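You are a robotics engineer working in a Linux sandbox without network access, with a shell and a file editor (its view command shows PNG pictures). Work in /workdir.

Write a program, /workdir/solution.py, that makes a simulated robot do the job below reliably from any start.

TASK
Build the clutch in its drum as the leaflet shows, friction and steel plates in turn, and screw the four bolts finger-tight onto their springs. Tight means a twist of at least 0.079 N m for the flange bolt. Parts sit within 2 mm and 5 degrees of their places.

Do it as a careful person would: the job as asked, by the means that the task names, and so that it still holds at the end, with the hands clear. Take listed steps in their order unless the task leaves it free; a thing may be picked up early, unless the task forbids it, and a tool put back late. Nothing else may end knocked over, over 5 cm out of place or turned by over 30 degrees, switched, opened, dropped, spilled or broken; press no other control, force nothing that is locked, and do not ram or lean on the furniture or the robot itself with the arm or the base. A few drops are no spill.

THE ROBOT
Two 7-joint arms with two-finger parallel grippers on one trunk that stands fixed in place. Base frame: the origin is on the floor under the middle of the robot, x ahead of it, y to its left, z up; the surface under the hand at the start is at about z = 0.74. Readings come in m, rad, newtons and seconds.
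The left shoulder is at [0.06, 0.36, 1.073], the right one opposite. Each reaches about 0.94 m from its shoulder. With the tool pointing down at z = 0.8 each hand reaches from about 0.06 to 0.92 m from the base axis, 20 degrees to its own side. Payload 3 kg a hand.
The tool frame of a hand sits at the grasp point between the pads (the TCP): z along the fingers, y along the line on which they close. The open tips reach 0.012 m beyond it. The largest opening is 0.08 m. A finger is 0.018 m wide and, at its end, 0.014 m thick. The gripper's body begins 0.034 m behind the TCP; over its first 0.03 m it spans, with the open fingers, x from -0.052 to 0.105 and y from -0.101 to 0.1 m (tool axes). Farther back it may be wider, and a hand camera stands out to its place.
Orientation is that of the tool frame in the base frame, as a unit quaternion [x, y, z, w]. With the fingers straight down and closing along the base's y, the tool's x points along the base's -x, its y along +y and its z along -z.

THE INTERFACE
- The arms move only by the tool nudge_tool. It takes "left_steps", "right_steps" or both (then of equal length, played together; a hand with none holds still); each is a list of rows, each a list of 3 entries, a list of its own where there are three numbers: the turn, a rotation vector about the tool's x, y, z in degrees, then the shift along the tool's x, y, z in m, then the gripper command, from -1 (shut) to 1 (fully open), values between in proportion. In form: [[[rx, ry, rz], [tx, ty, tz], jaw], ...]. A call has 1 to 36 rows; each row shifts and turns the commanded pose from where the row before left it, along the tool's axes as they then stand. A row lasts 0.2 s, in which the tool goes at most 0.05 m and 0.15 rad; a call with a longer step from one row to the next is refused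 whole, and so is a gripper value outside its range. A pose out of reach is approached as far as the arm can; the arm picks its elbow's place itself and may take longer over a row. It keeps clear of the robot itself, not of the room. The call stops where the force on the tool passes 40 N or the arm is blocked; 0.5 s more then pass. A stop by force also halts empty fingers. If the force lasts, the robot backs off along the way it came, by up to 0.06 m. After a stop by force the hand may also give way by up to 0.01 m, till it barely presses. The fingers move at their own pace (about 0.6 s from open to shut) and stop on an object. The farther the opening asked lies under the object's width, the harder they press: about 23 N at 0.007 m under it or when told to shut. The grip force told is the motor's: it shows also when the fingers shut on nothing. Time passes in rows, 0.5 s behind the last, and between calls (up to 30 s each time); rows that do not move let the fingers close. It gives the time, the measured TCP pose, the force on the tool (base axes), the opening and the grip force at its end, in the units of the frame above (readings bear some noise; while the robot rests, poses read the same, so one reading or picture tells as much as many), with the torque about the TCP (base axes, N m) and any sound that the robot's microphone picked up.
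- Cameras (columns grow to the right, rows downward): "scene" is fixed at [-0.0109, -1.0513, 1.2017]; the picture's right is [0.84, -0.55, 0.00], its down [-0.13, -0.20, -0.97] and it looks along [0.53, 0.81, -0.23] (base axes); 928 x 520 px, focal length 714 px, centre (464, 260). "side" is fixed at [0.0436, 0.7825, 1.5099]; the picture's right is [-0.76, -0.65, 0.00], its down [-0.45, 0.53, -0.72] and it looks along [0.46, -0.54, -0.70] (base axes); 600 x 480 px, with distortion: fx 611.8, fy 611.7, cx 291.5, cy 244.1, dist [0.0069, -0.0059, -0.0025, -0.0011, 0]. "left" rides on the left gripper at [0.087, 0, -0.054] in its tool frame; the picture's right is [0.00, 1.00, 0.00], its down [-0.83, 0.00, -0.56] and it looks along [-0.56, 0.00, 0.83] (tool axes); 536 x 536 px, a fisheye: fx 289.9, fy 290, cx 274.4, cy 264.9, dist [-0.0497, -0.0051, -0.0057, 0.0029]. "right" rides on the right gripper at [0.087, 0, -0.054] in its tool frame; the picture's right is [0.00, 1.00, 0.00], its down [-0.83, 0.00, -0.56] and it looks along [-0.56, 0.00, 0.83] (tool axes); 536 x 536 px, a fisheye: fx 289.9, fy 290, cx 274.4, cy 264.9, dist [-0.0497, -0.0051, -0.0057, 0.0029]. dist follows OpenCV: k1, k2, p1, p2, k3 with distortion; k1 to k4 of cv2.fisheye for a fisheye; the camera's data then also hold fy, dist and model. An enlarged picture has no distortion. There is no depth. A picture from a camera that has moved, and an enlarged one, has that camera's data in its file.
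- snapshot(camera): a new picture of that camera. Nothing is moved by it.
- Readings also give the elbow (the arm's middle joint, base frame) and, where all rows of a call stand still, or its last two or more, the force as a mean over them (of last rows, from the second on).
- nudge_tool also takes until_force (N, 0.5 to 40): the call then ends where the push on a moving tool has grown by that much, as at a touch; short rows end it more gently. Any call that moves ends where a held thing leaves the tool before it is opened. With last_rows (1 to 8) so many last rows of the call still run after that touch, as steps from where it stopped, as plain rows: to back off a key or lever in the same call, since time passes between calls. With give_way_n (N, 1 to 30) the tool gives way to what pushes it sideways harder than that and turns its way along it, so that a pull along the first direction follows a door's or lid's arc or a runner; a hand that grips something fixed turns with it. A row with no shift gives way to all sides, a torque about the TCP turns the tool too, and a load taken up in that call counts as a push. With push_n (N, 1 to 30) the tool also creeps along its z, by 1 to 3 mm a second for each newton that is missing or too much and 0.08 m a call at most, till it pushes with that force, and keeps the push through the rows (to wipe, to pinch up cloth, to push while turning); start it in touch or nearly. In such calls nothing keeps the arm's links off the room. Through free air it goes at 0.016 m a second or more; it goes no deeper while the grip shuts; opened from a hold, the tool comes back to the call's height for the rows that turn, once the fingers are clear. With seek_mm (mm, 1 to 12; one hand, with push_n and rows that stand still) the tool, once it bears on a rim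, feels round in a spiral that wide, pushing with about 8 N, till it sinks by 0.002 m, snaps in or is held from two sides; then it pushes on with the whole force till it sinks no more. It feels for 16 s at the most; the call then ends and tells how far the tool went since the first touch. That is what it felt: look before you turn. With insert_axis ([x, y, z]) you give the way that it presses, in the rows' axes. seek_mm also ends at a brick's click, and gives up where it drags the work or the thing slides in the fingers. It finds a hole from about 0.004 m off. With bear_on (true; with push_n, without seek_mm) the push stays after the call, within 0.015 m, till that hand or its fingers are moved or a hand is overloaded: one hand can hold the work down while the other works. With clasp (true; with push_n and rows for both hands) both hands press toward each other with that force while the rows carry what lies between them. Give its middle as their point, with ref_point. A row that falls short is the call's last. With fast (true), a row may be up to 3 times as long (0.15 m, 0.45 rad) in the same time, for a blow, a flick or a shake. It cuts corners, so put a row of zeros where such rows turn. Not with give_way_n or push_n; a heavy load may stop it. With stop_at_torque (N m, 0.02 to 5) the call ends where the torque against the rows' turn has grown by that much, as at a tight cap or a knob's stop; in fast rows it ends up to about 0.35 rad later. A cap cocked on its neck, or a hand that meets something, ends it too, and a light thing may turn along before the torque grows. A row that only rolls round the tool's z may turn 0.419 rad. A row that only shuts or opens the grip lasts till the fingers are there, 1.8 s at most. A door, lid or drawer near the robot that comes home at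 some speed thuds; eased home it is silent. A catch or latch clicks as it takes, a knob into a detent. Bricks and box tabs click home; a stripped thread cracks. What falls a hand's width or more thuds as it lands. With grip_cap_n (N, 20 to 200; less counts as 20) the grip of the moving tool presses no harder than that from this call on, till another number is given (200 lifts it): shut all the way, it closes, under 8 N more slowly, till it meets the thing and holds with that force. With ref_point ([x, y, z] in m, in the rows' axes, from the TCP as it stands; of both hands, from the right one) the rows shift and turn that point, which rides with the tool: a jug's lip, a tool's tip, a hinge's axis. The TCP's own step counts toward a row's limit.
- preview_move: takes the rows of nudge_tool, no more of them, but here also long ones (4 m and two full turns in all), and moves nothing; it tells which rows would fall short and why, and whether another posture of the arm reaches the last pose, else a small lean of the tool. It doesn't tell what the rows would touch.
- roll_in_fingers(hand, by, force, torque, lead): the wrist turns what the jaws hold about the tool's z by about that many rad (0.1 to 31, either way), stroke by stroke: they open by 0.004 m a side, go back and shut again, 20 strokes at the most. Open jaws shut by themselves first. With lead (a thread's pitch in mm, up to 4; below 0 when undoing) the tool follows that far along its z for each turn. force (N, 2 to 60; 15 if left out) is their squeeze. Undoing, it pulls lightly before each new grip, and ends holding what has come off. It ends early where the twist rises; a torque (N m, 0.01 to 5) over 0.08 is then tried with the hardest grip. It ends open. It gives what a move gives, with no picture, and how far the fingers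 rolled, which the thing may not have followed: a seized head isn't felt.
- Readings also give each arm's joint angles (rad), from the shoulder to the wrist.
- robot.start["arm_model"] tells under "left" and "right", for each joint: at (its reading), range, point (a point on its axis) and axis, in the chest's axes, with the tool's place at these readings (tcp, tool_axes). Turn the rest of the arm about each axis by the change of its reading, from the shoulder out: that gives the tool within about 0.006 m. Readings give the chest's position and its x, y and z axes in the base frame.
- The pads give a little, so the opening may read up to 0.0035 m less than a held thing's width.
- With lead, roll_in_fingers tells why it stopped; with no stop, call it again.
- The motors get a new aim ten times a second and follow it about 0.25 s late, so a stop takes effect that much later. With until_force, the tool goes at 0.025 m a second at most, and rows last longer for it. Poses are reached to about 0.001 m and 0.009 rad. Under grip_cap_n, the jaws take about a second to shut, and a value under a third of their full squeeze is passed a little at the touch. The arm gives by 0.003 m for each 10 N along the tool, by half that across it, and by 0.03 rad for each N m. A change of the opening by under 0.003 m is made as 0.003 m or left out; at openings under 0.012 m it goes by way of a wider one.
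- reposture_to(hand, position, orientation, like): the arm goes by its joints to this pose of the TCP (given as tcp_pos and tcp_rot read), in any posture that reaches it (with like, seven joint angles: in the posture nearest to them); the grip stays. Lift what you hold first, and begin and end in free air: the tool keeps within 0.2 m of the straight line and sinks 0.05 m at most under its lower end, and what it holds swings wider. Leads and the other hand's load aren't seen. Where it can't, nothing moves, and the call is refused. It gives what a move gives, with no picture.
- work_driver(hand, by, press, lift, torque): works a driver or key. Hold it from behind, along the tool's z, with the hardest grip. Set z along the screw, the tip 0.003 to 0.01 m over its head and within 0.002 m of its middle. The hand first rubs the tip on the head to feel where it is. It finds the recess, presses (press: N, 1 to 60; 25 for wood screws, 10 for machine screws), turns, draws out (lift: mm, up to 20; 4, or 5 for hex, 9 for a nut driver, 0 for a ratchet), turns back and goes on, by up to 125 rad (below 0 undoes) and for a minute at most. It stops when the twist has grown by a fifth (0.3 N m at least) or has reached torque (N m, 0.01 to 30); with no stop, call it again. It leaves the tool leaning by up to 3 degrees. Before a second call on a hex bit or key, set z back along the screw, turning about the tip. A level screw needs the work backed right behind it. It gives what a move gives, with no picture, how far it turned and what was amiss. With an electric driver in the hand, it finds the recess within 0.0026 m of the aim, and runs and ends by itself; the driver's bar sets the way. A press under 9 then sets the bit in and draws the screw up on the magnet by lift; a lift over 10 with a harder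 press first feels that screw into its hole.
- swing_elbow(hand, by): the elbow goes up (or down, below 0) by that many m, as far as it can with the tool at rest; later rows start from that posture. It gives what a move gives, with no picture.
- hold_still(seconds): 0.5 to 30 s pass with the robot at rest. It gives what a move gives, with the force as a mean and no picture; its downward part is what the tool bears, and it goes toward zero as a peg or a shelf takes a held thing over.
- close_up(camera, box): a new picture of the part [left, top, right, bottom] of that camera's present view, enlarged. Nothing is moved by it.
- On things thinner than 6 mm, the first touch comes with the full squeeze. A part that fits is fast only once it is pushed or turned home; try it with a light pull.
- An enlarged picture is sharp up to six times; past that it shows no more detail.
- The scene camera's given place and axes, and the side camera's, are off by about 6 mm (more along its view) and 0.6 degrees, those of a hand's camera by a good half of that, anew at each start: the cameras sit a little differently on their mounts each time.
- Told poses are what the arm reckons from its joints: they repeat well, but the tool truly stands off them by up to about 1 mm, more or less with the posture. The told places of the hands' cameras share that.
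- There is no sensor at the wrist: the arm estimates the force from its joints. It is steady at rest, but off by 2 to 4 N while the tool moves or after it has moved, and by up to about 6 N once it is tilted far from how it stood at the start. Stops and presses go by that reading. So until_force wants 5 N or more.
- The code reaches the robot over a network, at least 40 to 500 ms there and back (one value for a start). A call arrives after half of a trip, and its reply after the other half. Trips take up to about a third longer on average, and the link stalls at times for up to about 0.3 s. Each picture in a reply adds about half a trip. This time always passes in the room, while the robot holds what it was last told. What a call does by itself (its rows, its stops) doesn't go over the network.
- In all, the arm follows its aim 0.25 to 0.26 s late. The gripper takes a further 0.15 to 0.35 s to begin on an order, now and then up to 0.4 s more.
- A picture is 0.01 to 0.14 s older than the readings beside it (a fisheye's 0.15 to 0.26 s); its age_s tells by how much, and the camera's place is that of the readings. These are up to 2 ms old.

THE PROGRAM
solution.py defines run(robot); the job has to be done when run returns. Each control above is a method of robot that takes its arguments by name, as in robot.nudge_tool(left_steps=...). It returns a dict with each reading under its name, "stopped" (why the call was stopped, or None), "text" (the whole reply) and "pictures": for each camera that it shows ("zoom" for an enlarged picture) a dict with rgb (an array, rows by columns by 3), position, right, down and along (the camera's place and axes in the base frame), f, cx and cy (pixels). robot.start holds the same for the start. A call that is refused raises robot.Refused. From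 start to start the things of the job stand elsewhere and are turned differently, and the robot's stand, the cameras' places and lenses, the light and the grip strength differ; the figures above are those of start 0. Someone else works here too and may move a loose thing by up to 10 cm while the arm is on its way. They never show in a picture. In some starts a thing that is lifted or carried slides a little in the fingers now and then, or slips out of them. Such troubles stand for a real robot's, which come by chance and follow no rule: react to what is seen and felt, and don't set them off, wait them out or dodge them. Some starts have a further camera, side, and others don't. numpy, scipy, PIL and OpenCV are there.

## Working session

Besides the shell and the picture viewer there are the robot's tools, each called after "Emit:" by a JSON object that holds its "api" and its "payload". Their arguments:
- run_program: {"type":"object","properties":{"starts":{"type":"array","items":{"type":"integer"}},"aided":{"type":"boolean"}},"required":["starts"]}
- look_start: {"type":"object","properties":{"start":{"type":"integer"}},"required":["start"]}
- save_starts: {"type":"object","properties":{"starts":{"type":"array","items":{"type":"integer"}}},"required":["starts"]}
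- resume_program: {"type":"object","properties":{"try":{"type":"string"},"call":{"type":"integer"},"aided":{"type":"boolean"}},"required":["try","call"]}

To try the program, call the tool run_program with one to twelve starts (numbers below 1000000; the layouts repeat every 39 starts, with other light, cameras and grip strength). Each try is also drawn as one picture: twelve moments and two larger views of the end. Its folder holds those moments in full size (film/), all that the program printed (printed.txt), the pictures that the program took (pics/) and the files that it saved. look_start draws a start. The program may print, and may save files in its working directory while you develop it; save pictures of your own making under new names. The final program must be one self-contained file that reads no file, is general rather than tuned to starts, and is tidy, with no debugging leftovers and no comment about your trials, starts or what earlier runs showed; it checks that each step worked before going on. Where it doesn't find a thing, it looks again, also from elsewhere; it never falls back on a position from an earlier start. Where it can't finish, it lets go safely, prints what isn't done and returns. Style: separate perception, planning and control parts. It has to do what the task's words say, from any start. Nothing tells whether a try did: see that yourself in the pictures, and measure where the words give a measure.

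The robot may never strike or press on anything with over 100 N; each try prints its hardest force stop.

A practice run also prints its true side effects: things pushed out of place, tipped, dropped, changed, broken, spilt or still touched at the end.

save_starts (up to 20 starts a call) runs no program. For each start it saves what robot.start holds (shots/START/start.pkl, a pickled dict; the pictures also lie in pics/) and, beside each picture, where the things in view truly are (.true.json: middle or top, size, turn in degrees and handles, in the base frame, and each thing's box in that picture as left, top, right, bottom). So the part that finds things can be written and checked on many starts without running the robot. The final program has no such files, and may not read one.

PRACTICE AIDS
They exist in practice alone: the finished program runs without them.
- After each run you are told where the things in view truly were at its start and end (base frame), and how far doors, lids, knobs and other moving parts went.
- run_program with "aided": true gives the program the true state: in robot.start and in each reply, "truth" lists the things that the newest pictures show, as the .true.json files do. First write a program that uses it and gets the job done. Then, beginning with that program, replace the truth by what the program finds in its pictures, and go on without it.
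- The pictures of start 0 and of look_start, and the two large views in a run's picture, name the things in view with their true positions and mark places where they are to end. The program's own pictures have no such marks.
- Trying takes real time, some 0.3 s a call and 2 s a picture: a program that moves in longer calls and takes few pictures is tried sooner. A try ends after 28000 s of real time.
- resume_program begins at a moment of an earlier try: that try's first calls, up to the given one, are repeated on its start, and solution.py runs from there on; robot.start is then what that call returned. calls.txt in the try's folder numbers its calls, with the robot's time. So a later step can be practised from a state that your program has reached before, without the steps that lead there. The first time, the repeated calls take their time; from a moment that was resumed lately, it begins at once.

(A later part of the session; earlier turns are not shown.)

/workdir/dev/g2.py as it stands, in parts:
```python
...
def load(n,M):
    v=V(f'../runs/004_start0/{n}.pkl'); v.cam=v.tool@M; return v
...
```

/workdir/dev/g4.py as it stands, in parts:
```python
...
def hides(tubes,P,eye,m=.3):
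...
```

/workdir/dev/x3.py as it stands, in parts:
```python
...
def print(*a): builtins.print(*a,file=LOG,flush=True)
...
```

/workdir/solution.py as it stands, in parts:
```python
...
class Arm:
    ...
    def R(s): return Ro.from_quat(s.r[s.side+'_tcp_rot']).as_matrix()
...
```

View /tmp/a.png

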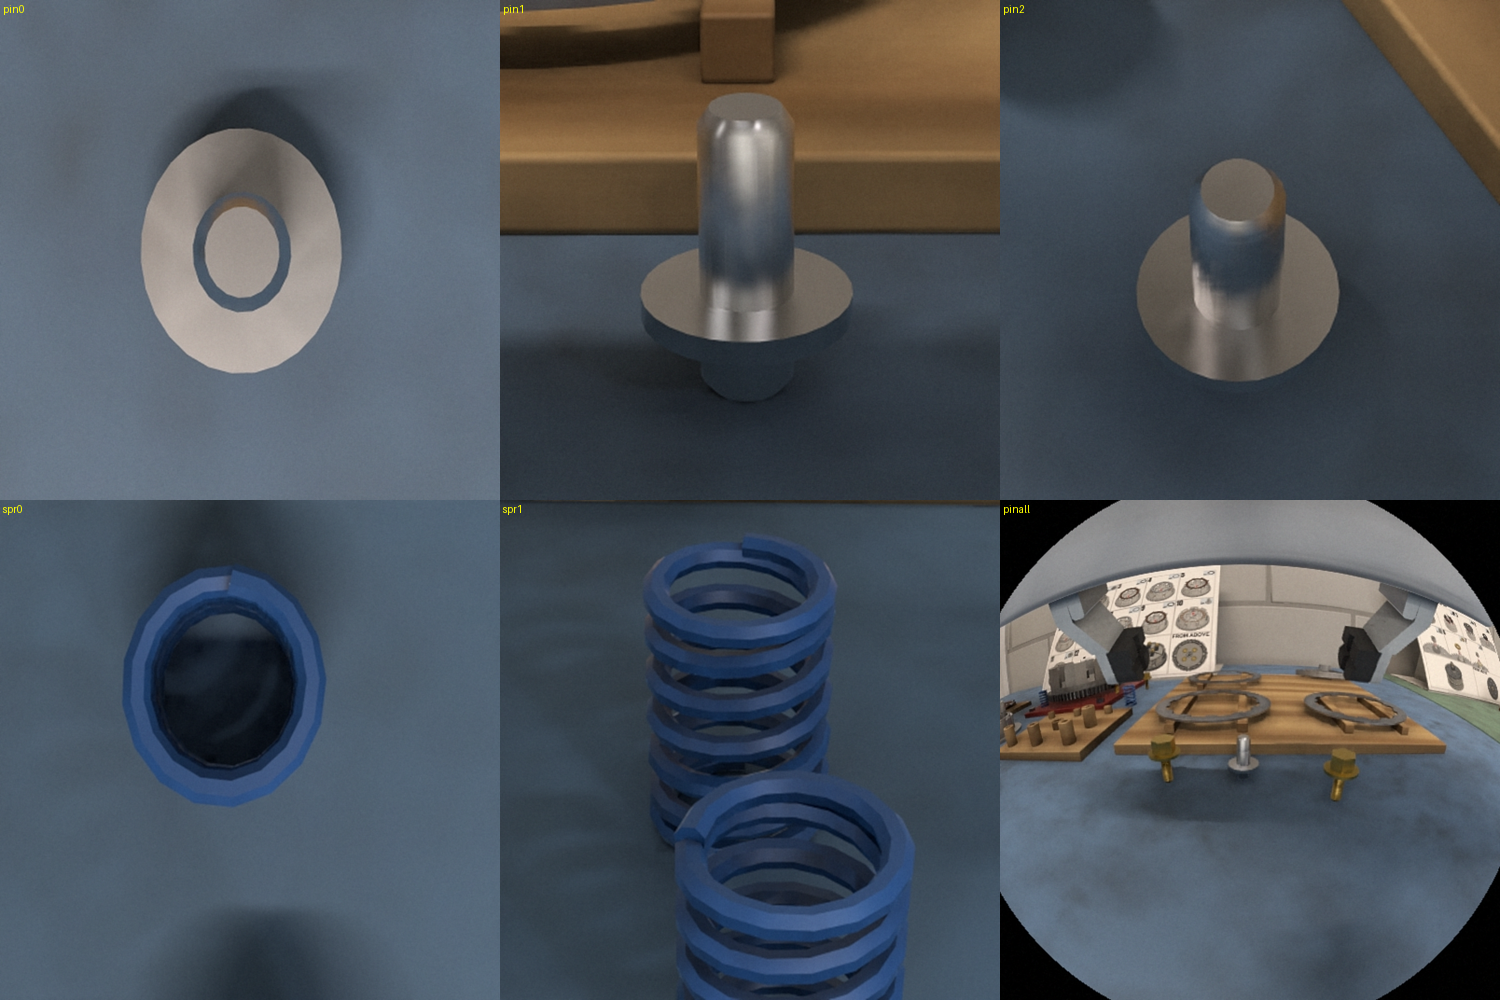

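```bash
cd /workdir && mkdir -p src && python - <<'E'
import pickle,numpy as np
d=pickle.load(open('shots/0/start.pkl','rb'))
print({k:v for k,v in d.items() if k not in('pictures','text','truth','arm_model')})
print(d['arm_model']['left'])
print({k:v for k,v in d['pictures']['left'].items() if k!='rgb'})
for n in ('pin1','pin0','drum0'):
    v=pickle.load(open(f'runs/004_start0/{n}.pkl','rb')); print({k:x for k,x in v.items() if k not in('rgb','R','q')})
E
tail -1 runs/006_start0/log.txt; cd dev; python cal5.py | head -14
```

```text
{'stopped': None, 'time': 0.0, 'left_tcp_pos': [0.6403, 0.1875, 1.0603], 'left_tcp_rot': [0.004, 1.0, 0.001, 0.002], 'left_wrist_force': [0.0, 0.0, 0.0], 'left_torque': [0.0, 0.0, 0.0], 'left_finger_gap': 0.0799, 'left_grasp_force': 0.0, 'left_joint angles': [0.201, 0.18, 0.096, 1.866, -0.021, 1.093, 0.295], 'left_elbow': [0.193, 0.3251, 1.3689], 'right_tcp_pos': [0.5551, -0.3098, 1.0562], 'right_tcp_rot': [0.0, 1.0, 0.0, 0.0], 'right_wrist_force': [0.0, 0.0, 0.0], 'right_torque': [0.0, 0.0, 0.0], 'right_finger_gap': 0.0799, 'right_grasp_force': 0.1, 'right_joint angles': [0.042, -0.131, 0.058, 2.262, 0.009, 1.012, 0.094], 'right_elbow': [0.0999, -0.354, 1.397], 'chest position': [-0.0, -0.0001, 1.073], 'chest axes': [[1.0, 0.0, 0.0], [0.0, 1.0, 0.0], [0.0, 0.0, 1.0]]}
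{'at': [0.20019, 0.17994, 0.09512, 1.86646, -0.02147, 1.09327, 0.29479], 'range': [[-2.86234, 2.86234], [-1.72788, 1.72788], [-2.86234, 2.86234], [0.10472, 3.03687], [-2.86234, 2.86234], [-0.57596, 3.12414], [-3.64774, 2.07694]], 'point': [[0.06, 0.36, 0.0], [0.06, 0.36, 0.0], [0.1154, 0.3488, 0.3109], [0.1931, 0.325, 0.2962], [0.5556, 0.2135, 0.1941], [0.5556, 0.2135, 0.1941], [0.6399, 0.1874, 0.0873]], 'axis': [[0.0, 0.0, -1.0], [0.1988, 0.98, 0.0], [-0.1754, 0.0356, -0.9839], [0.2895, 0.957, -0.017], [-0.8491, 0.2649, 0.457], [0.2989, 0.9543, 0.002], [-0.0033, -0.0011, 1.0]], 'slides': [False, False, False, False, False, False, False], 'tcp': [0.6402, 0.1875, -0.0127], 'tool_axes': [[-1.0, 0.0088, -0.0032], [0.0088, 1.0, 0.0011], [0.0033, 0.0011, -1.0]]}
{'position': array([0.5531, 0.1891, 1.1136]), 'right': array([1.02e-02, 1.00e+00, 3.00e-04]), 'down': array([ 0.8253, -0.0086,  0.5647]), 'along': array([ 0.5646, -0.0055, -0.8253]), 'f': 289.9, 'cx': 274.4, 'cy': 264.9, 'fy': 290.0, 'dist': array([-0.0497, -0.0051, -0.0057,  0.0029]), 'model': 'fisheye', 'age_s': 0.186}
{'position': array([ 0.3603, -0.1153,  0.8225]), 'right': array([-0.0051,  1.    ,  0.0029]), 'down': array([ 4.334e-01, -4.000e-04,  9.012e-01]), 'along': array([ 0.9011,  0.0058, -0.4334]), 'f': 1996.0, 'cx': 267.3, 'cy': 299.0, 'age_s': 0.158, 'p': array([ 0.4623, -0.1148,  0.8198]), 'gap': 0.0799, 'box': [244, 222, 305, 299]}
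{'position': array([ 0.5038, -0.1133,  0.9143]), 'right': array([ 0.005 ,  1.    , -0.0011]), 'down': array([ 0.8299, -0.0035,  0.5579]), 'along': array([ 0.5579, -0.0037, -0.8299]), 'f': 1602.5, 'cx': 284.5, 'cy': 1394.9, 'age_s': 0.179, 'p': array([ 0.5904, -0.1135,  0.8602]), 'gap': 0.0799, 'box': [239, 64, 305, 124]}
{'position': array([0.7273, 0.1413, 0.9956]), 'right': array([-0.0059,  1.    ,  0.0011]), 'down': array([0.8262, 0.0043, 0.5634]), 'along': array([ 0.5634,  0.0042, -0.8262]), 'f': 393.2, 'cx': 274.6, 'cy': 528.0, 'age_s': 0.193, 'p': array([0.8145, 0.1414, 0.9424]), 'gap': 0.0799, 'box': [148, 29, 396, 259]}
{'stopped': None, 'text': 'left hand would fall short: row 1 (row 1: the arm is stretched; short by 0.072 m and 0.0 rad; no clear posture reaches the last pose from here)', 'left hand would fall short': 'row 1 (row 1: the arm is stretched; short by 0.072 m and 0.0 rad; no clear posture reaches the last pose from here)', 'pictures': {}}
median res [0.1  0.1  1.33 0.07 0.09 0.09 1.33 0.09 0.12 0.08 1.3  0.12 0.13 0.09 1.16 0.15 0.1  0.1  1.21 0.11 0.08 0.09 1.29 0.08 0.37 0.59 1.43 0.45 0.07 0.12 1.13 0.09]
median res [0.1  0.08 0.08 0.08 0.08 0.11 0.09 0.1  0.14 0.07 0.08 0.12 0.14 0.12 0.14 0.12 0.1  0.12 0.11 0.13 0.08 0.1  0.09 0.08 0.58 0.59 0.4  0.45 0.07 0.14 0.13 0.09]
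l0 [ 3.55 -0.94  0.75  1.42 -3.47 -6.33] [ -1.25   0.15   1.38   1.94   2.16 -10.29] -0.1 [0.] [-0.  0.] [-1.99 -0.03]
r0 [-0.6  -0.2  -0.98 -1.24 -2.29  1.35] [-1.93  0.11  1.79 -0.74  4.92  0.98] 0.3 [0.] [0.01 0.  ] [-1.98 -0.02]
l1 [ 3.1  -3.77 -8.23 -2.57 -8.96 -2.55] [-0.39  0.32  0.31  1.41 -2.31  8.5 ] 0.8 [0.] [0.01 0.  ] [-2.02  0.01]
r1 [-2.17  1.42  3.28 -3.28 -6.78  6.56] [-0.36 -1.11  2.88 -7.15 -5.17 -6.43] -0.6 [0.] [-0.  0.] [-2.06  0.03]
l2 [ 1.25 -0.81 -6.03 -3.72 -1.73  3.28] [-1.53  0.27  1.23  2.12  4.52 -2.54] -0.3 [0.] [-0.04  0.  ] [-1.98  0.01]
r2 [ 1.91  2.28  2.71 -2.78  0.38 -2.87] [-1.83  0.25  1.88  1.88  3.96  2.43] 0.3 [0.] [-0.03  0.  ] [-1.97 -0.02]
l3 [ 3.79  0.89  4.44 -1.96 -4.63  6.11] [-0.47  0.88 -0.26  5.44 -7.51  3.87] -3.9 [-0.] [ 0.02 -0.  ] [-2.05  0.  ]
r3 [ 1.97 -0.85 -0.46 -3.24  1.75  7.12] [-0.93 -0.33  1.19 -3.24 -2.02 -0.81] 1.3 [0.] [0.06 0.  ] [-1.99 -0.01]
[[ 10.73 -14.22   7.04  10.92 -14.24  -7.54]
 [ 10.78  -9.32   7.81  10.96  -9.3   -7.28]
 [ 10.87 -14.9   -6.82  12.47 -24.35 -23.25]
 [ 12.55 -25.09 -23.49  12.61 -25.12 -32.15]
```

```bash
cd /workdir && cat > src/a_geometry.py <<'E'
"""Builds a multi-plate clutch in its drum and screws down its four spring bolts.

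Parts of this file: geometry, shapes, perception, planning, control and the job itself.
Lengths are in mm and angles in degrees, except in calls to the robot. A pose is a 4 x 4 matrix.
"""
import itertools

import cv2
import numpy as np
from scipy.spatial.transform import Rotation

# ======================================================================================
# Geometry
# ======================================================================================

X, Y, Z = np.eye(3)
inverse = np.linalg.inv
length = np.linalg.norm


def unit(vectors):
    return vectors / (length(vectors, axis=-1, keepdims=True) + 1e-12)


def shift(vector):
    pose = np.eye(4)
    pose[:3, 3] = vector
    return pose


def turn(rotation_vector):
    pose = np.eye(4)
    pose[:3, :3] = cv2.Rodrigues(np.radians(np.asarray(rotation_vector, float)))[0]
    return pose


def rotation_of(pose):
    return Rotation.from_matrix(pose[:3, :3]).as_rotvec(degrees=True)


def place(pose):
    return pose[:3, 3]


def axis(pose):
    return pose[:3, 2]


def carry(pose, points):
    return np.asarray(points, float) @ pose[:3, :3].T + pose[:3, 3]


def bearing(vector):
    return np.degrees(np.arctan2(vector[1], vector[0]))


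def heading(pose):
    """The turn about z that is left of a pose when its lean is taken out."""
    return np.degrees(np.arctan2(pose[1, 0] - pose[0, 1], pose[0, 0] + pose[1, 1]))


def angle_between(a, b):
    return np.degrees(np.arctan2(length(np.cross(a, b)), np.dot(a, b)))


def lean(pose):
    return angle_between(axis(pose), Z)


def swing(a, b):
    """The shortest turn that takes direction a to direction b."""
    return turn(unit(np.cross(a, b)) * angle_between(a, b))


def wrap(angle, period=360.0):
    return (angle + period / 2) % period - period / 2


def polar(radius, angle, height=0.0):
    radius, angle, height = np.broadcast_arrays(radius, np.radians(angle), height)
    return np.stack([radius * np.cos(angle), radius * np.sin(angle), height], axis=-1)


def spread(reach, step):
    return np.arange(-(reach // step), reach // step + 1) * step


def grid(step, *reaches):
    return np.stack(np.meshgrid(*[spread(reach, step) for reach in reaches]), axis=-1).reshape(-1, len(reaches))


DOWN = turn(180 * Y)
E
cat > src/b_shapes.py <<'E'


# ======================================================================================
# Shapes: what the parts and the hand look like.
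# Edges are rows of a point and its tangent; tubes are (x, y, inner r, outer r, foot, top).
# ======================================================================================

def line(a, b, count):
    a, b = np.asarray(a, float), np.asarray(b, float)
    along = ((np.arange(count) + 0.5) / count * 0.9 + 0.05)[:, None]
    return np.c_[a + (b - a) * along, np.tile(unit(b - a), (count, 1))]


def polyline(corners, count):
    return np.vstack([line(a, b, count) for a, b in zip(corners, corners[1:])])


def arc(radius, height, count, first=0.0, last=360.0, centre=(0, 0, 0)):
    angles = first + (last - first) * (np.arange(count) + 0.5) / count
    return np.c_[polar(radius, angles, height) + centre, polar(1.0, angles + 90)]


def around(count, *edges, first=0.0):
    pairs = np.vstack(edges).reshape(-1, 3)
    return np.vstack([carry(turn((first + 360 * k / count) * Z), pairs) for k in range(count)]).reshape(-1, 6)


def mirrored(*edges):
    edges = np.vstack(edges)
    return np.vstack([edges, edges * [1, -1, 1, 1, -1, 1]])


def flanks(barrel, eye):
    """The two lines in which an upright cylinder shows against its background."""
    x, y, radius, foot, top = barrel
    to_eye = eye[:2] - (x, y)
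    half = np.degrees(np.arccos(min(1.0, radius / (length(to_eye) + 1e-9))))
    rims = polar(radius, bearing(to_eye) + np.array([-half, half])) + (x, y, 0)
    return np.vstack([line(rim + foot * Z, rim + top * Z, int(np.clip(top - foot, 2, 10))) for rim in rims])


def hidden_by_tubes(tubes, points, eye, skin=0.3):
    sight = eye - points
    rise = np.where(abs(sight[:, 2]) < 1e-6, 1e-6, sight[:, 2])
    hidden = np.zeros(len(points), bool)
    for x, y, inner, outer, foot, top in tubes:
        enter, leave = np.sort(np.clip([(foot + skin - points[:, 2]) / rise, (top - skin - points[:, 2]) / rise], 0, 1), 0)
        start, way = points[:, :2] - (x, y), sight[:, :2]
        nearest = np.clip(-(start * way).sum(1) / ((way * way).sum(1) + 1e-9), enter, leave)
        near, first, last = (length(start + way * t[:, None], axis=1) for t in (nearest, enter, leave))
        hidden |= (leave > enter) & (near < outer - skin) & (np.maximum(first, last) > inner + skin)
    return hidden


def hidden_by_boxes(boxes, points, eye):
    sight = eye - points + 1e-9
    hidden = np.zeros(len(points), bool)
    for low, high in boxes:
        a, b = (low - points) / sight, (high - points) / sight
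        hidden |= np.minimum(a, b).max(1).clip(0, None) < np.maximum(a, b).min(1).clip(None, 1)
    return hidden


class Shape:
    """A rigid part, with z as its axis and z = 0 at its foot. It looks alike every `period` degrees."""

    def __init__(self, name, period, edges, tubes, barrels=()):
        self.name, self.period, self.tubes, self.barrels = name, period, tubes, barrels
        self.fixed_edges = np.vstack(edges)
        self.radius = max(np.hypot(x, y) + outer for x, y, _, outer, _, _ in tubes)
        self.height = max(top for *_, top in tubes)

    def edges(self, eye):
        """The edges that can be seen from the eye, which is given in the part's own frame."""
        edges = np.vstack([self.fixed_edges] + [flanks(barrel, eye) for barrel in self.barrels])
        return edges[~hidden_by_tubes(self.tubes, edges[:, :3], eye)]


class Coil(Shape):
    """A helical spring with closed ends; its edges are the outlines of its wire."""

    def __init__(self, name, radius, wire, height, turns, closed):
        def helix(at):
            rise = np.clip((at - closed) / (turns - 2 * closed), 0, 1)
            return polar(radius, 360 * at, wire + (height - 2 * wire) * rise)

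        along = np.linspace(0.02, turns - 0.02, 110)
        wire_line = np.c_[helix(along), unit(helix(along + 0.01) - helix(along - 0.01))]
        super().__init__(name, 360, [wire_line], [(0, 0, radius - wire, radius + wire, 0, height)])
        self.wire, self.sheet = wire, [(0, 0, radius - wire, radius + 0.2, wire, height - wire)]

    def edges(self, eye):
        middle = self.fixed_edges[~hidden_by_tubes(self.sheet, self.fixed_edges[:, :3], eye)]
        across = np.c_[unit(np.cross(middle[:, 3:], eye - middle[:, :3])), np.zeros((len(middle), 3))]
        return np.vstack([middle + self.wire * across, middle - self.wire * across])


POSTS = polar(27.0, 45 + 90 * np.arange(4))
BASE_HALF, BASE_TOP, DRUM_FLOOR, DRUM_TOP = 84.0, 8.0, 34.0, 65.3

DRUM = Shape("drum", 90, [
    around(8, mirrored(
        polyline([polar(63.07, 22.5, DRUM_TOP), (62.3, 8.76, DRUM_TOP), (57.84, 8.76, DRUM_TOP),
                  polar(58.47, 22.5, DRUM_TOP)], 4),
        line((62.6, 6.76, DRUM_FLOOR), (62.6, 6.76, 61.5), 6),
        line((56.02, 6.76, DRUM_FLOOR), (56.02, 6.76, 61.5), 6),
        line((56.02, 6.76, 61.5), polar(56.4, 22.5, 61.5), 3))),
    around(4, line((7.0, -7.0, 46.4), (7.0, 7.0, 46.4), 4), line((5.05, -5.05, 49.4), (5.05, 5.05, 49.4), 4),
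           line((BASE_HALF, -BASE_HALF, BASE_TOP), (BASE_HALF, BASE_HALF, BASE_TOP), 20))],
    [(0, 0, 57, 61, 8, 64), (0, 0, 0, 70, 8, 24), (0, 0, 0, 61, 8, 33), (0, 0, 0, 7, 8, 47)])

HUB = Shape("hub", 90, [
    arc(53.8, 4.4, 60), arc(34.83, 26.3, 48), arc(13.06, 24.0, 20), arc(4.25, 24.0, 12),
    around(12, arc(39.9, 26.3, 2, -6, 6)),
    around(12, line((42.7, -5, 23), (42.7, 5, 23), 2), line((42.7, -5, 4.4), (42.7, 5, 4.4), 2),
           line((40.74, -2.6, 26.3), (40.74, 2.6, 26.3), 1),
           mirrored(line((42.7, 5, 4.4), (42.7, 5, 23), 3), line((42.7, 5, 23), (40.74, 2.6, 26.3), 1)), first=15),
    around(4, arc(3.69, 47.1, 12, centre=POSTS[0]), arc(2.87, 46.3, 12, centre=POSTS[0]))],
    [(0, 0, 0, 53.8, 0, 4.4), (0, 0, 34.83, 39.9, 0, 26.3), (0, 0, 4, 13.76, 0, 24)]
    + [(x, y, 4, 5.2, 0, 47.1) for x, y, _ in POSTS],
    [(0, 0, 13.76, 4, 24)] + [(x, y, 5.2, 20, 47) for x, y, _ in POSTS])

FRICTION = Shape("friction plate", 45, [
    around(24, arc(44.75, 3, 2, -5.5, 5.5), arc(54.4, 3, 2, -5.5, 5.5),
           mirrored(line(polar(44.75, 6.6, 3), polar(54.4, 6.6, 3), 2))),
    around(8, line((62, -6.1, 2.6), (62, 6.1, 2.6), 5), mirrored(line((55, 6.1, 2.6), (62, 6.1, 2.6), 4)))],
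    [(0, 0, 44.5, 54.4, 0, 3)])

STEEL = Shape("steel plate", 30, [
    arc(54.3, 2, 84),
    around(12, arc(43.7, 2, 4, 9, 21), line((40.8, -4.7, 2), (40.8, 4.7, 2), 4),
           mirrored(line((40.8, 4.7, 2), (43.4, 4.7, 2), 2)))],
    [(0, 0, 43.7, 54.3, 0, 2)])

COVER = Shape("pressure plate", 90, [
    arc(54, 9.5, 60), arc(54, 0, 60), around(4, arc(5.54, 9.5, 16, centre=POSTS[0])),
    arc(10.65, 22.4, 24), arc(4.49, 22.4, 16)],
    [(0, 0, 0, 54, 0, 9.5), (0, 0, 0, 11.43, 0, 22.4)], [(0, 0, 11.43, 9.5, 22.4)])

PIN = Shape("lifter pin", 0, [arc(8.5, 10, 40), arc(2.9, 26, 16), arc(3.8, 10, 12)],
            [(0, 0, 0, 3.8, 0, 25), (0, 0, 0, 8.5, 8, 10), (0, 0, 0, 2.9, 0, 26)],
            [(0, 0, 3.8, 10, 25), (0, 0, 3.8, 0.5, 8)])

BOLT = Shape("bolt", 60, [arc(9, 22, 36), around(6, line((5, -2.89, 28), (5, 2.89, 28), 4))],
             [(0, 0, 0, 3, 0, 21), (0, 0, 0, 9, 20, 22), (0, 0, 0, 5, 21, 28)], [(0, 0, 3, 1, 20)])

SPRING = Coil("spring", 7.25, 1.0, 26.0, 7.0, 0.6)

FINGER_LINES = np.array([
    [10.73, -14.22, 7.04, 10.92, -14.24, -7.54], [10.78, -9.32, 7.81, 10.96, -9.3, -7.28],
    [10.87, -14.9, -6.82, 12.47, -24.35, -23.25], [12.55, -25.09, -23.49, 12.61, -25.12, -32.15],
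    [11.21, -7.9, -8.0, -5.25, -7.91, -8.06], [11.07, -7.42, -7.3, 12.4, -16.73, -23.33],
    [12.58, -11.46, -25.32, 12.58, -11.4, -32.65], [9.46, -11.95, 8.78, 8.65, -3.02, 9.08],
    [-6.99, -6.48, -7.54, -6.79, -1.49, -7.5], [11.03, -6.01, -7.62, 10.98, -1.01, -7.57],
    [13.02, -14.08, -24.95, 11.77, -11.59, -24.67]]) + [-2, 0, 2.25] * 2
TIP = 12.2
CAMERA_MOUNT = shift((86.7, 0, -53.8)) @ turn(-34.215 * Y) @ turn(90 * Z)


def finger_edges(gap):
    return mirrored(*[line(ends[:3] - gap / 2 * Y, ends[3:] - gap / 2 * Y, 8) for ends in FINGER_LINES])


def hand_boxes(gap):
    """The fingers and the palm as boxes (low corner, high corner) in the tool frame."""
    half = gap / 2
    finger = [((-9, half, -5), (9, half + 14.3, TIP)), ((-10, half + 2, -13), (10, half + 20, -5)),
              ((-10.6, half + 6, -34), (10.6, half + 25.2, -13))]
    boxes = [np.sort(np.array(box) * (1, side, 1), axis=0) for box in finger for side in (1, -1)]
    return boxes + [np.array([(-32, -101, -100), (32, 101, -34)], float)]
E
cat > src/c_vision.py <<'E'


# ======================================================================================
# Perception: fitting shapes to the edges in enlarged pictures of the hand cameras
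# ======================================================================================

DIRECTIONS = 12


class Thing:
    """A shape at a pose; support is the share of its edges that the pictures bore out."""

    def __init__(self, shape, pose, support=0.0):
        self.shape, self.pose, self.support = shape, pose, support

    @property
    def middle(self):
        return carry(self.pose, self.shape.height / 2 * Z)


class View:
    """An enlarged picture together with the pose and opening of the hand that took it."""

    def __init__(self, picture, tool, mount, gap):
        self.image = cv2.GaussianBlur(picture["rgb"].astype(np.float32), (0, 0), 0.8)
        self.focal, self.centre = picture["f"], np.array([picture["cx"], picture["cy"]]) - 0.5
        self.size = np.array(self.image.shape[1::-1])
        self.tool, self.camera, self.gap = tool, tool @ mount, gap
        self.distances = None

    def project(self, points):
        seen = (points - place(self.camera)) @ self.camera[:3, :3]
        return seen[..., :2] / np.maximum(seen[..., 2:], 1.0) * self.focal + self.centre

    def scale(self, point):
        """Pixels to the mm at that point."""
        return self.focal / max(20.0, (point - place(self.camera)) @ axis(self.camera))

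    def within(self, pixels, border=3):
        return ((pixels > border) & (pixels < self.size - 1 - border)).all(-1)

    def normals(self, points, tangents):
        along = unit(self.project(points + 0.1 * tangents) - self.project(points))
        return np.c_[-along[:, 1], along[:, 0]]

    def clear(self, points, others=()):
        """Which points neither the hand nor one of the other things hides."""
        to_tool = inverse(self.tool)
        hidden = hidden_by_boxes(hand_boxes(self.gap), carry(to_tool, points), place(to_tool @ self.camera))
        for other in others:
            back = inverse(other.pose)
            hidden |= hidden_by_tubes(other.shape.tubes, carry(back, points), place(back @ self.camera))
        return ~hidden

    def edges_of(self, shape, pose, others=()):
        edges = shape.edges(place(inverse(pose) @ self.camera))
        points, tangents = carry(pose, edges[:, :3]), edges[:, 3:] @ pose[:3, :3].T
        clear = self.clear(points, others)
        return points[clear], tangents[clear]

    def edge_distances(self):
        """For each edge direction, every pixel's distance to the nearest edge of about that direction."""
        if self.distances is None:
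            smooth = cv2.GaussianBlur(np.sqrt(self.image + 4), (0, 0), 1.0)
            dx, dy = (cv2.Sobel(smooth, cv2.CV_32F, *order) * 100 for order in ((1, 0), (0, 1)))
            strongest = (dx * dx + dy * dy).argmax(2)[..., None]
            dx, dy = (np.take_along_axis(d, strongest, 2)[..., 0] for d in (dx, dy))
            grain = max(8.0, np.percentile(np.hypot(dx, dy), 25))
            found = cv2.Canny(dx.astype(np.int16), dy.astype(np.int16), 4 * grain, 7 * grain, L2gradient=True) > 0
            direction = np.degrees(np.arctan2(dy, dx))
            self.distances = np.stack([
                cv2.distanceTransform(np.uint8(~(found & (abs(wrap(direction - 180 * k / DIRECTIONS, 180)) < 18))),
                                      cv2.DIST_L2, 3).clip(0, 255).round().astype(np.uint8) for k in range(DIRECTIONS)])
        return self.distances

    def likeness(self, points, tangents, offsets, tolerance):
        """For each offset, the sum over the shifted edge points of how near to a like edge they lie (0 to 1)."""
        normals = self.normals(points, tangents)
        bins = np.round(np.arctan2(normals[:, 1], normals[:, 0]) / np.pi * DIRECTIONS).astype(int) % DIRECTIONS
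        start = ((points - place(self.camera)) @ self.camera[:3, :3]).astype(np.float32)
        moves = (offsets @ self.camera[:3, :3]).astype(np.float32)
        zoom = np.float32(self.focal) / np.maximum(moves[:, None, 2] + start[:, 2], 1)
        columns, rows = (((moves[:, None, k] + start[:, k]) * zoom + np.float32(self.centre[k] + 0.5)).astype(np.int32)
                         for k in (0, 1))
        inside = (columns > 0) & (columns < self.size[0]) & (rows > 0) & (rows < self.size[1])
        distance = self.edge_distances().ravel()[((bins * self.size[1] + rows) * self.size[0] + columns) * inside]
        worth = np.clip(1 - np.arange(256, dtype=np.float32) / tolerance, 0, 1)
        return (worth[distance] * inside).sum(1)

    def edge_offsets(self, points, tangents, reach):
        """Along each edge point's normal: the offset to the picture's edge, the normal, and whether there is one."""
        pixels, normals = self.project(points), self.normals(points, tangents)
        steps = np.arange(-np.ceil(reach) - 1, np.ceil(reach) + 1.01, 0.5)
        profile = 0
        for aside in (-1.5, 0, 1.5):
            at = (pixels + aside * normals[:, ::-1] * (1, -1))[:, None] + normals[:, None] * steps[:, None]
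            profile += cv2.remap(self.image, at.astype(np.float32), None, cv2.INTER_CUBIC,
                                 borderMode=cv2.BORDER_REPLICATE) / 3
        slope = length(profile[:, 2:] - profile[:, :-2], axis=2)
        before, here, after, steps = slope[:, :-2], slope[:, 1:-1], slope[:, 2:], steps[2:-2]
        merit = ((here >= after) & (here > before)) * here * np.exp(-(steps / reach) ** 2)
        best = np.arange(len(points)), merit.argmax(1)
        bend = np.minimum(before[best] - 2 * here[best] + after[best], -1e-6)
        offsets = steps[best[1]] + 0.25 * (before[best] - after[best]) / bend
        found = (merit[best] > 0) & (here[best] > 2.0) & self.within(pixels)
        return np.where(found, offsets, 0.0), normals, found


def pull_of_edges(view, points, tangents, frame, reach):
    """Normal equations for the small move (shift, turn) of `frame` that brings the points onto the edges."""
    if len(points) == 0:
        return np.zeros((6, 6)), np.zeros(6)
    offsets, normals, found = view.edge_offsets(points, tangents, reach)
    pixels = view.project(points)
    ways = [np.tile(way, (len(points), 1)) for way in frame[:3, :3].T]
    ways += [np.radians(np.cross(way, points - place(frame))) for way in ways]
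    slopes = np.stack([((view.project(points + 0.01 * way) - pixels) * normals).sum(1) / 0.01 for way in ways], 1)
    weights = found / (1 + (offsets / (0.3 * reach)) ** 2) ** 2 / (0.5 * reach) ** 2
    return slopes.T @ (slopes * weights[:, None]), slopes.T @ (weights * offsets)


def settle_pose(start, slack, pulls, reaches):
    """Gauss-Newton steps from a pose that is trusted to within slack (three shifts, three turns)."""
    pose, trust = start, np.diag(1 / np.square(np.asarray(slack, float)))
    for reach in reaches:
        strayed = inverse(start) @ pose
        matrix, vector = trust.copy(), -trust @ np.r_[place(strayed), rotation_of(strayed)]
        for more_matrix, more_vector in pulls(pose, reach):
            matrix, vector = matrix + more_matrix, vector + more_vector
        step = np.linalg.solve(matrix, vector)
        pose = pose @ shift(step[:3]) @ turn(step[3:])
    return pose


def support_of(shape, pose, views, others=()):
    borne, total = 0.0, 0
    for view in views:
        points, tangents = view.edges_of(shape, pose, others)
        shown = view.within(view.project(points))
        tolerance = max(3.0, 0.6 * view.scale(place(pose)))
        borne += view.likeness(points[shown], tangents[shown], np.zeros((1, 3)), tolerance)[0]
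        total += max(shown.sum(), len(points) / 2, 12)
    return borne / total


def refine(shape, pose, views, slack, others=(), reach=1.5):
    """The thing whose edges best fit the views, from a pose that is good to about `reach`."""
    def pulls(at, share):
        return [pull_of_edges(view, *view.edges_of(shape, at, others), at, max(2.0, share * reach * view.scale(place(at))))
                for view in views]

    pose = settle_pose(pose, slack, pulls, (1.5, 1.2, 1, 0.7, 0.5, 0.35, 0.25, 0.2, 0.2))
    return Thing(shape, pose, support_of(shape, pose, views, others))


def locate(shape, guesses, offsets, step, views, slack, others=(), tries=4):
    """The best fit among the guessed poses, each shifted by all the offsets, which lie `step` apart."""
    merits = []
    for guess in guesses:
        borne, total = 0.0, 12
        for view in views:
            points, tangents = view.edges_of(shape, guess, others)
            some = np.random.default_rng(0).permutation(len(points))[:120]
            tolerance = max(3.0, 1.5 * step * view.scale(place(guess)))
            borne, total = borne + view.likeness(points[some], tangents[some], offsets, tolerance), total + len(some)
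        merits.append(borne / total)
    merits, fits = np.array(merits), []
    for _ in range(tries):
        which, where = np.unravel_index(merits.argmax(), merits.shape)
        merits[which, length(offsets - offsets[where], axis=1) < 2.1 * step] = -1
        fits.append(refine(shape, shift(offsets[where]) @ guesses[which], views, slack, others, step))
    return max(fits, key=lambda fit: fit.support)


def find_mount(views):
    """Where the camera sits on the hand, from views of the fingers that were made with the nominal mount."""
    def fingers(view, error):
        edges, frame = finger_edges(view.gap), view.tool @ error
        return carry(frame, edges[:, :3]), edges[:, 3:] @ frame[:3, :3].T

    def merit(error, offsets, tolerance):
        return sum(view.likeness(*fingers(view, error), offsets @ view.tool[:3, :3].T, tolerance) for view in views)

    def pulls(error, reach):
        return [pull_of_edges(view, *fingers(view, error), view.tool @ error, reach) for view in views]

    offsets = grid(1.0, 9, 9, 9) * (1, 1, 2) @ CAMERA_MOUNT[:3, :3].T
    merits, fits = merit(np.eye(4), offsets, 10.0), []
    for _ in range(4):
        best = offsets[merits.argmax()]
        merits[length(offsets - best, axis=1) < 2.5] = -1
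        fits.append(settle_pose(shift(best), (5, 5, 5, 0.5, 0.5, 0.5), pulls, (10, 8, 6, 5, 4, 3, 3, 2, 2, 2)))
    error = max(fits, key=lambda fit: merit(fit, np.zeros((1, 3)), 3.0)[0])
    shown = sum(view.within(view.project(fingers(view, error)[0])).sum() for view in views)
    return inverse(error) @ CAMERA_MOUNT, merit(error, np.zeros((1, 3)), 3.0)[0] / max(shown, 1)
E
cat > dev/tools.py <<'E'
import sys,os,glob,pickle,json,time
ROOT='/workdir/'
for f in sorted(glob.glob(ROOT+'src/[a-y]_*.py')): exec(compile(open(f).read(),f,'exec'))
np.set_printoptions(precision=2,suppress=True,linewidth=200)
def oldview(f,mount=CAMERA_MOUNT):
    d=pickle.load(open(ROOT+f,'rb'))
    cam=shift(d['position']*1000); cam[:3,:3]=Rotation.from_matrix(np.array([d['right'],d['down'],d['along']]).T).as_matrix()
    return View(d,cam@inverse(CAMERA_MOUNT),mount,d['gap']*1000)
def loadview(run,n):
    d=glob.glob(ROOT+f'runs/{run}*')[0]; f=glob.glob(f'{d}/v{n:03d}*.pkl')[0]
    m=pickle.load(open(f,'rb')); m['pic']['rgb']=cv2.imdecode(m['png'],1)[...,::-1]
    v=View(m['pic'],m['tool'],m['mount'],m['gap']); v.meta=m; return v
def six(T): return np.r_[place(T),rotation_of(T)]
def draw(v,things=(),k=1.5,gain=1.3,others=(),pts=None,rot=True):
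    im=cv2.resize(cv2.convertScaleAbs(v.image[...,::-1],alpha=gain),None,fx=k,fy=k,interpolation=cv2.INTER_CUBIC)
    sets=[v.edges_of(t.shape,t.pose,[o for o in others if o is not t])[0] for t in things]+([] if pts is None else [pts])
    for P,c in zip(sets,itertools.cycle([(0,255,0),(0,0,255),(255,255,0),(255,0,255),(0,255,255)])):
        for u in v.project(P): cv2.circle(im,tuple(int(x) for x in np.clip((u+.5)*k*16-8,-1e6,1e6)),13,c,-1,cv2.LINE_AA,4)
    return im[::-1,::-1].copy() if rot else im
def sheet(ims,cols,out='/tmp/a.png'):
    ims=list(ims); ims+=[ims[0]*0]*(-len(ims)%cols)
    cv2.imwrite(out,np.vstack([np.hstack(ims[i:i+cols]) for i in range(0,len(ims),cols)]))
E
cat > /tmp/t.py <<'E'
exec(open('/workdir/dev/tools.py').read())
x,y=pickle.load(open('/workdir/dev/cal5.pkl','rb'))
print(CAMERA_MOUNT)
for s in range(4):
  for h in('left','right'):
    t=time.time(); vs=[oldview(f'runs/005_start{s}/{h}_{n}.pkl') for n in('f0a','f0b','f1')]
    M,q=find_mount(vs); f=y['f'+h[0]+str(s)]
    ref=shift([-2,0,2.25])@shift(f[:3])@turn(np.degrees(f[3:]/1000))@CAMERA_MOUNT
    print(s,h,six(M@inverse(CAMERA_MOUNT)),six(M@inverse(ref)),round(q,2),round(time.time()-t,1))
E
python /tmp/t.py
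```

```text
[[  0.    -0.83  -0.56  86.7 ]
 [  1.     0.     0.     0.  ]
 [  0.    -0.56   0.83 -53.8 ]
 [  0.     0.     0.     1.  ]]
0 left [ 1.55 -0.94  3.    0.09 -0.2  -0.35] [-0.   -0.    0.    0.   -0.    0.01] 0.89 0.6
0 right [-2.61 -0.2   1.28 -0.08 -0.14  0.07] [-0.01 -0.    0.01 -0.   -0.   -0.01] 0.91 0.5
1 left [ 1.1  -3.78 -5.97 -0.16 -0.5  -0.16] [-0.   -0.    0.01 -0.01  0.01 -0.02] 0.91 0.5
1 right [-4.16  1.41  5.53 -0.21 -0.39  0.35] [ 0.01 -0.01 -0.   -0.02  0.   -0.03] 0.84 0.5
2 left [-0.76 -0.81 -3.77 -0.22 -0.1   0.17] [-0.01 -0.01  0.01 -0.01 -0.   -0.02] 0.91 0.5
2 right [-0.1   2.28  4.97 -0.17  0.01 -0.17] [-0.02  0.    0.01 -0.01 -0.01 -0.01] 0.91 0.5
3 left [ 1.8   0.84  1.2  -0.12 -0.48  0.31] [ 0.04 -0.05 -5.49 -0.01 -0.22 -0.04] 0.87 0.5
3 right [-0.04 -0.85  1.78 -0.19  0.07  0.41] [-0.   -0.   -0.   -0.   -0.03  0.  ] 0.91 0.5
```

```bash
cd /workdir && cat > src/f_control.py <<'E'


# ======================================================================================
# Control: moving an arm, gripping, and taking pictures with its camera
# ======================================================================================

class Setback(Exception):
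    """A step did not work out; the scene has to be looked at again."""


class Arm:
    def __init__(self, robot, side):
        self.robot, self.side = robot, side
        self.reach = Reach(robot.start, side)
        self.lens = robot.start["pictures"][side]
        self.mount = CAMERA_MOUNT
        self.reading = robot.start
        self.opening = 80.0

    def read(self, name):
        return np.array(self.reading[f"{self.side}_{name}"])

    @property
    def pose(self):
        pose = shift(1000 * self.read("tcp_pos"))
        pose[:3, :3] = Rotation.from_quat(self.read("tcp_rot")).as_matrix()
        return pose

    @property
    def gap(self):
        return 1000 * float(self.read("finger_gap"))

    def rows(self, poses):
        steps = [inverse(a) @ b for a, b in zip([self.pose] + poses, poses)]
        return [[rotation_of(step).tolist(), (place(step) / 1000).tolist(), self.opening / 40 - 1] for step in steps]

    def follow(self, poses, **options):
        """Goes through the poses, one to a row; gives the reason for a stop, if there was one."""
        rows = self.rows(poses)
        for first in range(0, len(rows), 36):
            self.reading = self.robot.nudge_tool(**{f"{self.side}_steps": rows[first:first + 36]}, **options)
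            if self.reading["stopped"]:
                return self.reading["stopped"]
        return None

    def move(self, *goals, pace=1.0):
        poses = [pose for a, b in zip((self.pose,) + goals, goals) for pose in self.reach.glide(a, b, pace)]
        stop = self.follow(poses + 2 * poses[-1:])
        if stop:
            raise Setback(f"the {self.side} arm was stopped: {stop}")

    def trim(self, goal, tolerance=0.25):
        """Works the hand onto the goal with a dying wobble, which overcomes the friction in the joints."""
        wobble = [shift((1 - k / 9) * polar(1.8, 120 * k, (-1) ** k)) for k in range(10)]
        for _ in range(3):
            miss = inverse(goal) @ self.pose
            if length(place(miss)) < tolerance and length(rotation_of(miss)) < 2 * tolerance:
                return
            self.follow([step @ goal for step in wobble] + [goal] * 2)

    def set_opening(self, opening):
        self.opening = float(np.clip(opening, 0, 80))
        self.follow([self.pose] * 3)

    def lens_pixels(self, points):
        seen = carry(inverse(self.pose @ self.mount), points)
        off_axis = np.arctan2(length(seen[:, :2], axis=1), seen[:, 2])
        bent = off_axis * np.polyval(np.r_[self.lens["dist"][::-1], 1], off_axis ** 2)
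        return unit(seen[:, :2]) * bent[:, None] * self.lens["f"] + (self.lens["cx"], self.lens["cy"])

    def look(self, points):
        """An enlarged view that takes in the points."""
        pixels = self.lens_pixels(points).clip(8, np.array(self.lens["rgb"].shape[1::-1]) - 9)
        box = np.r_[pixels.min(0) - 4, pixels.max(0) + 4].round().astype(int).tolist()
        picture = self.robot.close_up(camera=self.side, box=box)["pictures"]["zoom"]
        tool = self.pose
        axes = np.c_[picture["right"], picture["down"], picture["along"]]
        tool[:3, :3] = Rotation.from_matrix(axes @ CAMERA_MOUNT[:3, :3].T).as_matrix()
        return View(picture, tool, self.mount, self.gap)

    def calibrate(self):
        self.mount, views = CAMERA_MOUNT, []
        for opening in (30, 80):
            self.set_opening(opening)
            for finger in np.split(finger_edges(self.gap)[:, :3], 2):
                views.append(self.look(carry(self.pose, (finger[:, None] + grid(7, 7, 7, 7)).reshape(-1, 3))))
        self.mount, support = find_mount(views)
        return support
E
cat > src/e_planning.py <<'E'


# ======================================================================================
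# Planning: where the hands can go, and how they take and view things
# ======================================================================================

class Reach:
    """What one arm can reach, and its ways between poses."""

    STRETCH, WRIST_BACK, WRIST_ASIDE, ROLL = 719.4, 206.8, 88.0, 160.0

    def __init__(self, start, side):
        self.shoulder = 1000 * np.add(start["chest position"], start["arm_model"][side]["point"][0])
        self.outward = 1 if side == "left" else -1

    def middle_yaw(self, point):
        """The yaw of the hand at which the last joint stands in the middle of its range."""
        return bearing(point - self.shoulder) - 45 * self.outward

    def yaw(self, tool):
        middle = self.middle_yaw(place(tool))
        return middle + wrap(heading(tool @ DOWN) - middle)

    def glide(self, start, goal, pace=1.0):
        """Poses for the rows of a straight move that starts and ends softly."""
        ends = [np.r_[place(tool), rotation_of(swing(-Z, axis(tool))), self.yaw(tool)] for tool in (start, goal)]
        change = ends[1] - ends[0]
        count = int(max(length(change[:3]) / 30, (length(change[3:6]) + abs(change[6])) / 5.2) / pace) + 1
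        shares = (1 - np.cos(np.pi * np.arange(1, count + 1) / count)) / 2
        return [shift(at[:3]) @ turn(at[3:6]) @ turn(at[6] * Z) @ DOWN for at in ends[0] + shares[:, None] * change]


def hand_pose(point, yaw, pitch=0.0):
    return shift(point) @ turn(yaw * Z) @ DOWN @ turn(pitch * Y)


def viewing_pose(point, distance, yaw, slant=20.0, pitch=0.0):
    """The hand pose whose camera sees the point from that distance, `slant` off the line of the fingers."""
    seen_at = place(CAMERA_MOUNT) + distance * axis(turn(-slant * Y))
    return hand_pose(point, yaw, pitch) @ shift(-seen_at)


def outline(shape, pose, margin=0.0):
    """Points round a thing, to frame it in a picture."""
    rims = [polar(np.hypot(x, y) + outer + margin, np.arange(0, 360, 30), height)
            for x, y, _, outer, foot, top in shape.tubes for height in (foot - margin / 2, top + margin / 2)]
    return carry(pose, np.vstack(rims))
E
cat > dev/debug.py <<'E'


import pickle, time as _time
np.set_printoptions(precision=2, suppress=True, linewidth=200)
_LOG = open('log.txt', 'w'); _N = [0, 0]
def log(*a): print(f'[c{_N[1]}]', *[round(float(x), 2) if isinstance(x, (float, np.floating)) else x for x in a], file=_LOG, flush=True)
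def six(T): return np.r_[place(T), rotation_of(T)]
def pos(T): return np.r_[place(T), heading(T), lean(T)]
_look = Arm.look
def _look2(self, points):
    v = _look(self, points); pic = dict(self.robot.last['pictures']['zoom']); rgb = pic.pop('rgb')
    v.n = _N[0]; _N[0] += 1
    pickle.dump(dict(pic=pic, png=cv2.imencode('.png', rgb[..., ::-1])[1], tool=v.tool, mount=self.mount, gap=v.gap, side=self.side), open(f'v{v.n:03d}.pkl', 'wb'))
    return v
Arm.look = _look2
_FITS = []
_locate = locate
def locate(shape, guesses, offsets, step, views, *a, **k):
    t = _time.process_time(); r = _locate(shape, guesses, offsets, step, views, *a, **k)
    log('  fit', len(_FITS), shape.name, 'v', [v.n for v in views], pos(r.pose), 'sup', r.support, f'{_time.process_time() - t:.1f}s')
    _FITS.append((shape.name, r.pose, [v.n for v in views], r.support)); pickle.dump(_FITS, open('fits.pkl', 'wb'))
    return r
class Spy:
    def __init__(s, robot): s.robot = robot; s.start = robot.start; s.Refused = robot.Refused
    def __getattr__(s, name):
        def call(**k):
            _N[1] += 1
            r = s.last = getattr(s.robot, name)(**k)
            if r.get('stopped') or name == 'roll_in_fingers' or 'seek_mm' in k or any('sound' in x or 'heard' in x for x in r):
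                log('  !', name, {a: b for a, b in k.items() if 'steps' not in a}, {a: b for a, b in r.items() if a not in ('pictures', 'text', 'truth') and not any(w in a for w in ('tcp_', 'joint', 'elbow', 'chest', '_torque', 'wrist', 'finger_gap', 'grasp_force'))})
            return r
        return call
E
cat > dev/e1.py <<'E'

SEAT=(20,20,1,.3,.3,20); FREE=(5,5,5,8,8,8)
def truth(robot,name,k=0,key=None):
    t=sorted([t for t in robot.start['truth'] if name in t['name']],key=lambda t:t['centre'][0]+abs(t['centre'][1]-.3))[k]
    return shift(np.r_[t['centre'][:2],t['foot_top_z'][0]]*1000)@turn(t['yaw']*Z)
def spin(T,period,step): return [T@turn(a*Z) for a in np.arange(-period/2,period/2,step)]
def st(a,tag): log(tag,pos(a.pose@DOWN),'F',a.read('wrist_force'),'gap',a.gap,a.read('grasp_force'),'t',a.reading['time'])
def up(T,h): return shift(h*Z)@T
def at(T,z): return up(T,z-T[2,3])
def run(robot):
    robot=Spy(robot); L,R=Arm(robot,'left'),Arm(robot,'right')
    for a in(L,R):
        a.move(hand_pose((360,300*a.reach.outward,860),0,17)); log('cal',a.calibrate(),six(a.mount@inverse(CAMERA_MOUNT)))
    for p in((497,-72,754),(478,-156,754)):
      for yaw,sl,pi,d in((0,10,0,190),(0,30,-35,170),(-60,30,-20,170)):
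        R.move(viewing_pose(np.array(p),d,yaw,sl,pi)); R.look(grid(17,17,17,17)+p)
    R.move(at(R.pose,950),hand_pose((400,-450,1000),0))
    D=shift((748.5,150.75,740))
    L.move(at(L.pose,950),hand_pose((620,150,960),0,-45))
    L.look(grid(1,1,1,1)*(50,260,190)+(900,150,880))
    for y in(260,150,40): L.look(grid(1,1,1,1)*(10,65,90)+(890,y,830))
    vs=[]
    for yaw in(-50,0,50):
        L.move(viewing_pose(place(D)+40*Z,230,yaw,15)); vs.append(L.look(outline(DRUM,D,22)))
    drum=locate(DRUM,spin(D,8,2),grid(2,6,6,0),2,vs,(20,20,5,.5,.5,20))
    for v in vs: log('single',six(inverse(drum.pose)@refine(DRUM,drum.pose,[v],(5,5,5,.5,.5,5)).pose))
    def job(shape,T,grasps,wide,height,drop,others,approach):
        g=min([T@g for g in grasps],key=lambda g:abs(heading(g@DOWN)))
        V=viewing_pose(place(T),200,heading(g@DOWN),15)
        L.move(at(L.pose,930),at(V,930),V)
        th=locate(shape,spin(T,8,2),grid(1.5,4,4,0),1.5,[L.look(outline(shape,T,12))],SEAT)
        g=min([th.pose@g for g in grasps],key=lambda g:abs(heading(g@DOWN)))
        L.opening=wide; L.move(at(up(g,40),max(L.pose[2,3],g[2,3]+40)),up(g,25)); L.trim(up(g,25),.5); L.move(g,pace=.3); st(L,'at'); log('miss',six(inverse(g)@L.pose))
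        L.set_opening(0); st(L,'shut'); H=inverse(g)@th.pose
        L.move(up(g,70),pace=.5); st(L,'lift')
        h=locate(shape,[L.pose@H],grid(1,2,2,2),1,[L.look(outline(shape,L.pose@H,12))],FREE); H1=inverse(L.pose)@h.pose; log('inhand',six(inverse(H)@H1))
        goal=min([drum.pose@shift(height*Z)@turn(k*90*Z)@grasps[0]@H for k in range(4)],key=lambda G:abs(heading(G@inverse(H)@DOWN)))
        G=up(goal,approach)@inverse(H1); L.move(at(L.pose,890),at(G,890),G,pace=.6); L.trim(G)
        v=L.look(outline(DRUM,drum.pose,15)); v2=L.look(outline(shape,L.pose@H,12))
        h=locate(shape,[L.pose@H1],grid(1,1,1,1),1,[v2],FREE); H2=inverse(L.pose)@h.pose; log('inhand',six(inverse(H)@H2))
        d=locate(DRUM,[drum.pose],grid(1,1,1,1),1,[v],(3,3,3,.1,.1,.5),[h]+others); log('drum again',six(inverse(drum.pose)@d.pose))
        goal=d.pose@inverse(drum.pose)@goal
        G=up(goal,approach)@inverse(H2); L.trim(G); st(L,'over')
        E=up(goal,drop)@inverse(H2); log(L.follow(L.reach.glide(L.pose,E,.07),until_force=7)); st(L,'down'); log('miss',six(inverse(E)@L.pose))
        L.set_opening(L.gap+9); L.move(up(L.pose,40),pace=.5)
        L.move(viewing_pose(place(D)+40*Z,200,0,10)); v=L.look(outline(DRUM,drum.pose,8))
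        d=locate(DRUM,[drum.pose],grid(1,1,1,1),1,[v],(3,3,3,.1,.1,.5),[Thing(shape,goal)]+others)
        h=locate(shape,[goal],grid(1,1,1,10),1,[v],(3,3,5,3,3,3),[d]+others); log('placed',six(inverse(d.pose)@h.pose))
        return h
    hub=job(HUB,truth(robot,'hub'),[turn((45+90*k)*Z)@shift(42*Z)@DOWN for k in range(4)],80,34,-1,[],38)
    fg=[turn(45*k*Z)@shift((0,52.8,TIP-2.5))@DOWN for k in range(8)]; sg=[turn(30*k*Z)@shift((0,47.5,TIP-2.5))@DOWN for k in range(12)]
    job(FRICTION,truth(robot,'friction'),fg,34,38.4,31,[hub],50)
    job(STEEL,truth(robot,'steel'),sg,30,41.4,28,[hub],47)
    job(FRICTION,truth(robot,'friction',1),fg,34,43.4,26,[hub],45)
E
cat > build.sh <<'E'
#!/bin/bash
# usage: build.sh [extra dev files]
cd /workdir; cat src/[a-y]_*.py "$@" > solution.py; python -m py_compile solution.py && wc -l solution.py
E
chmod +x build.sh; ./build.sh dev/debug.py dev/e1.py
```

```text
678 solution.py
```

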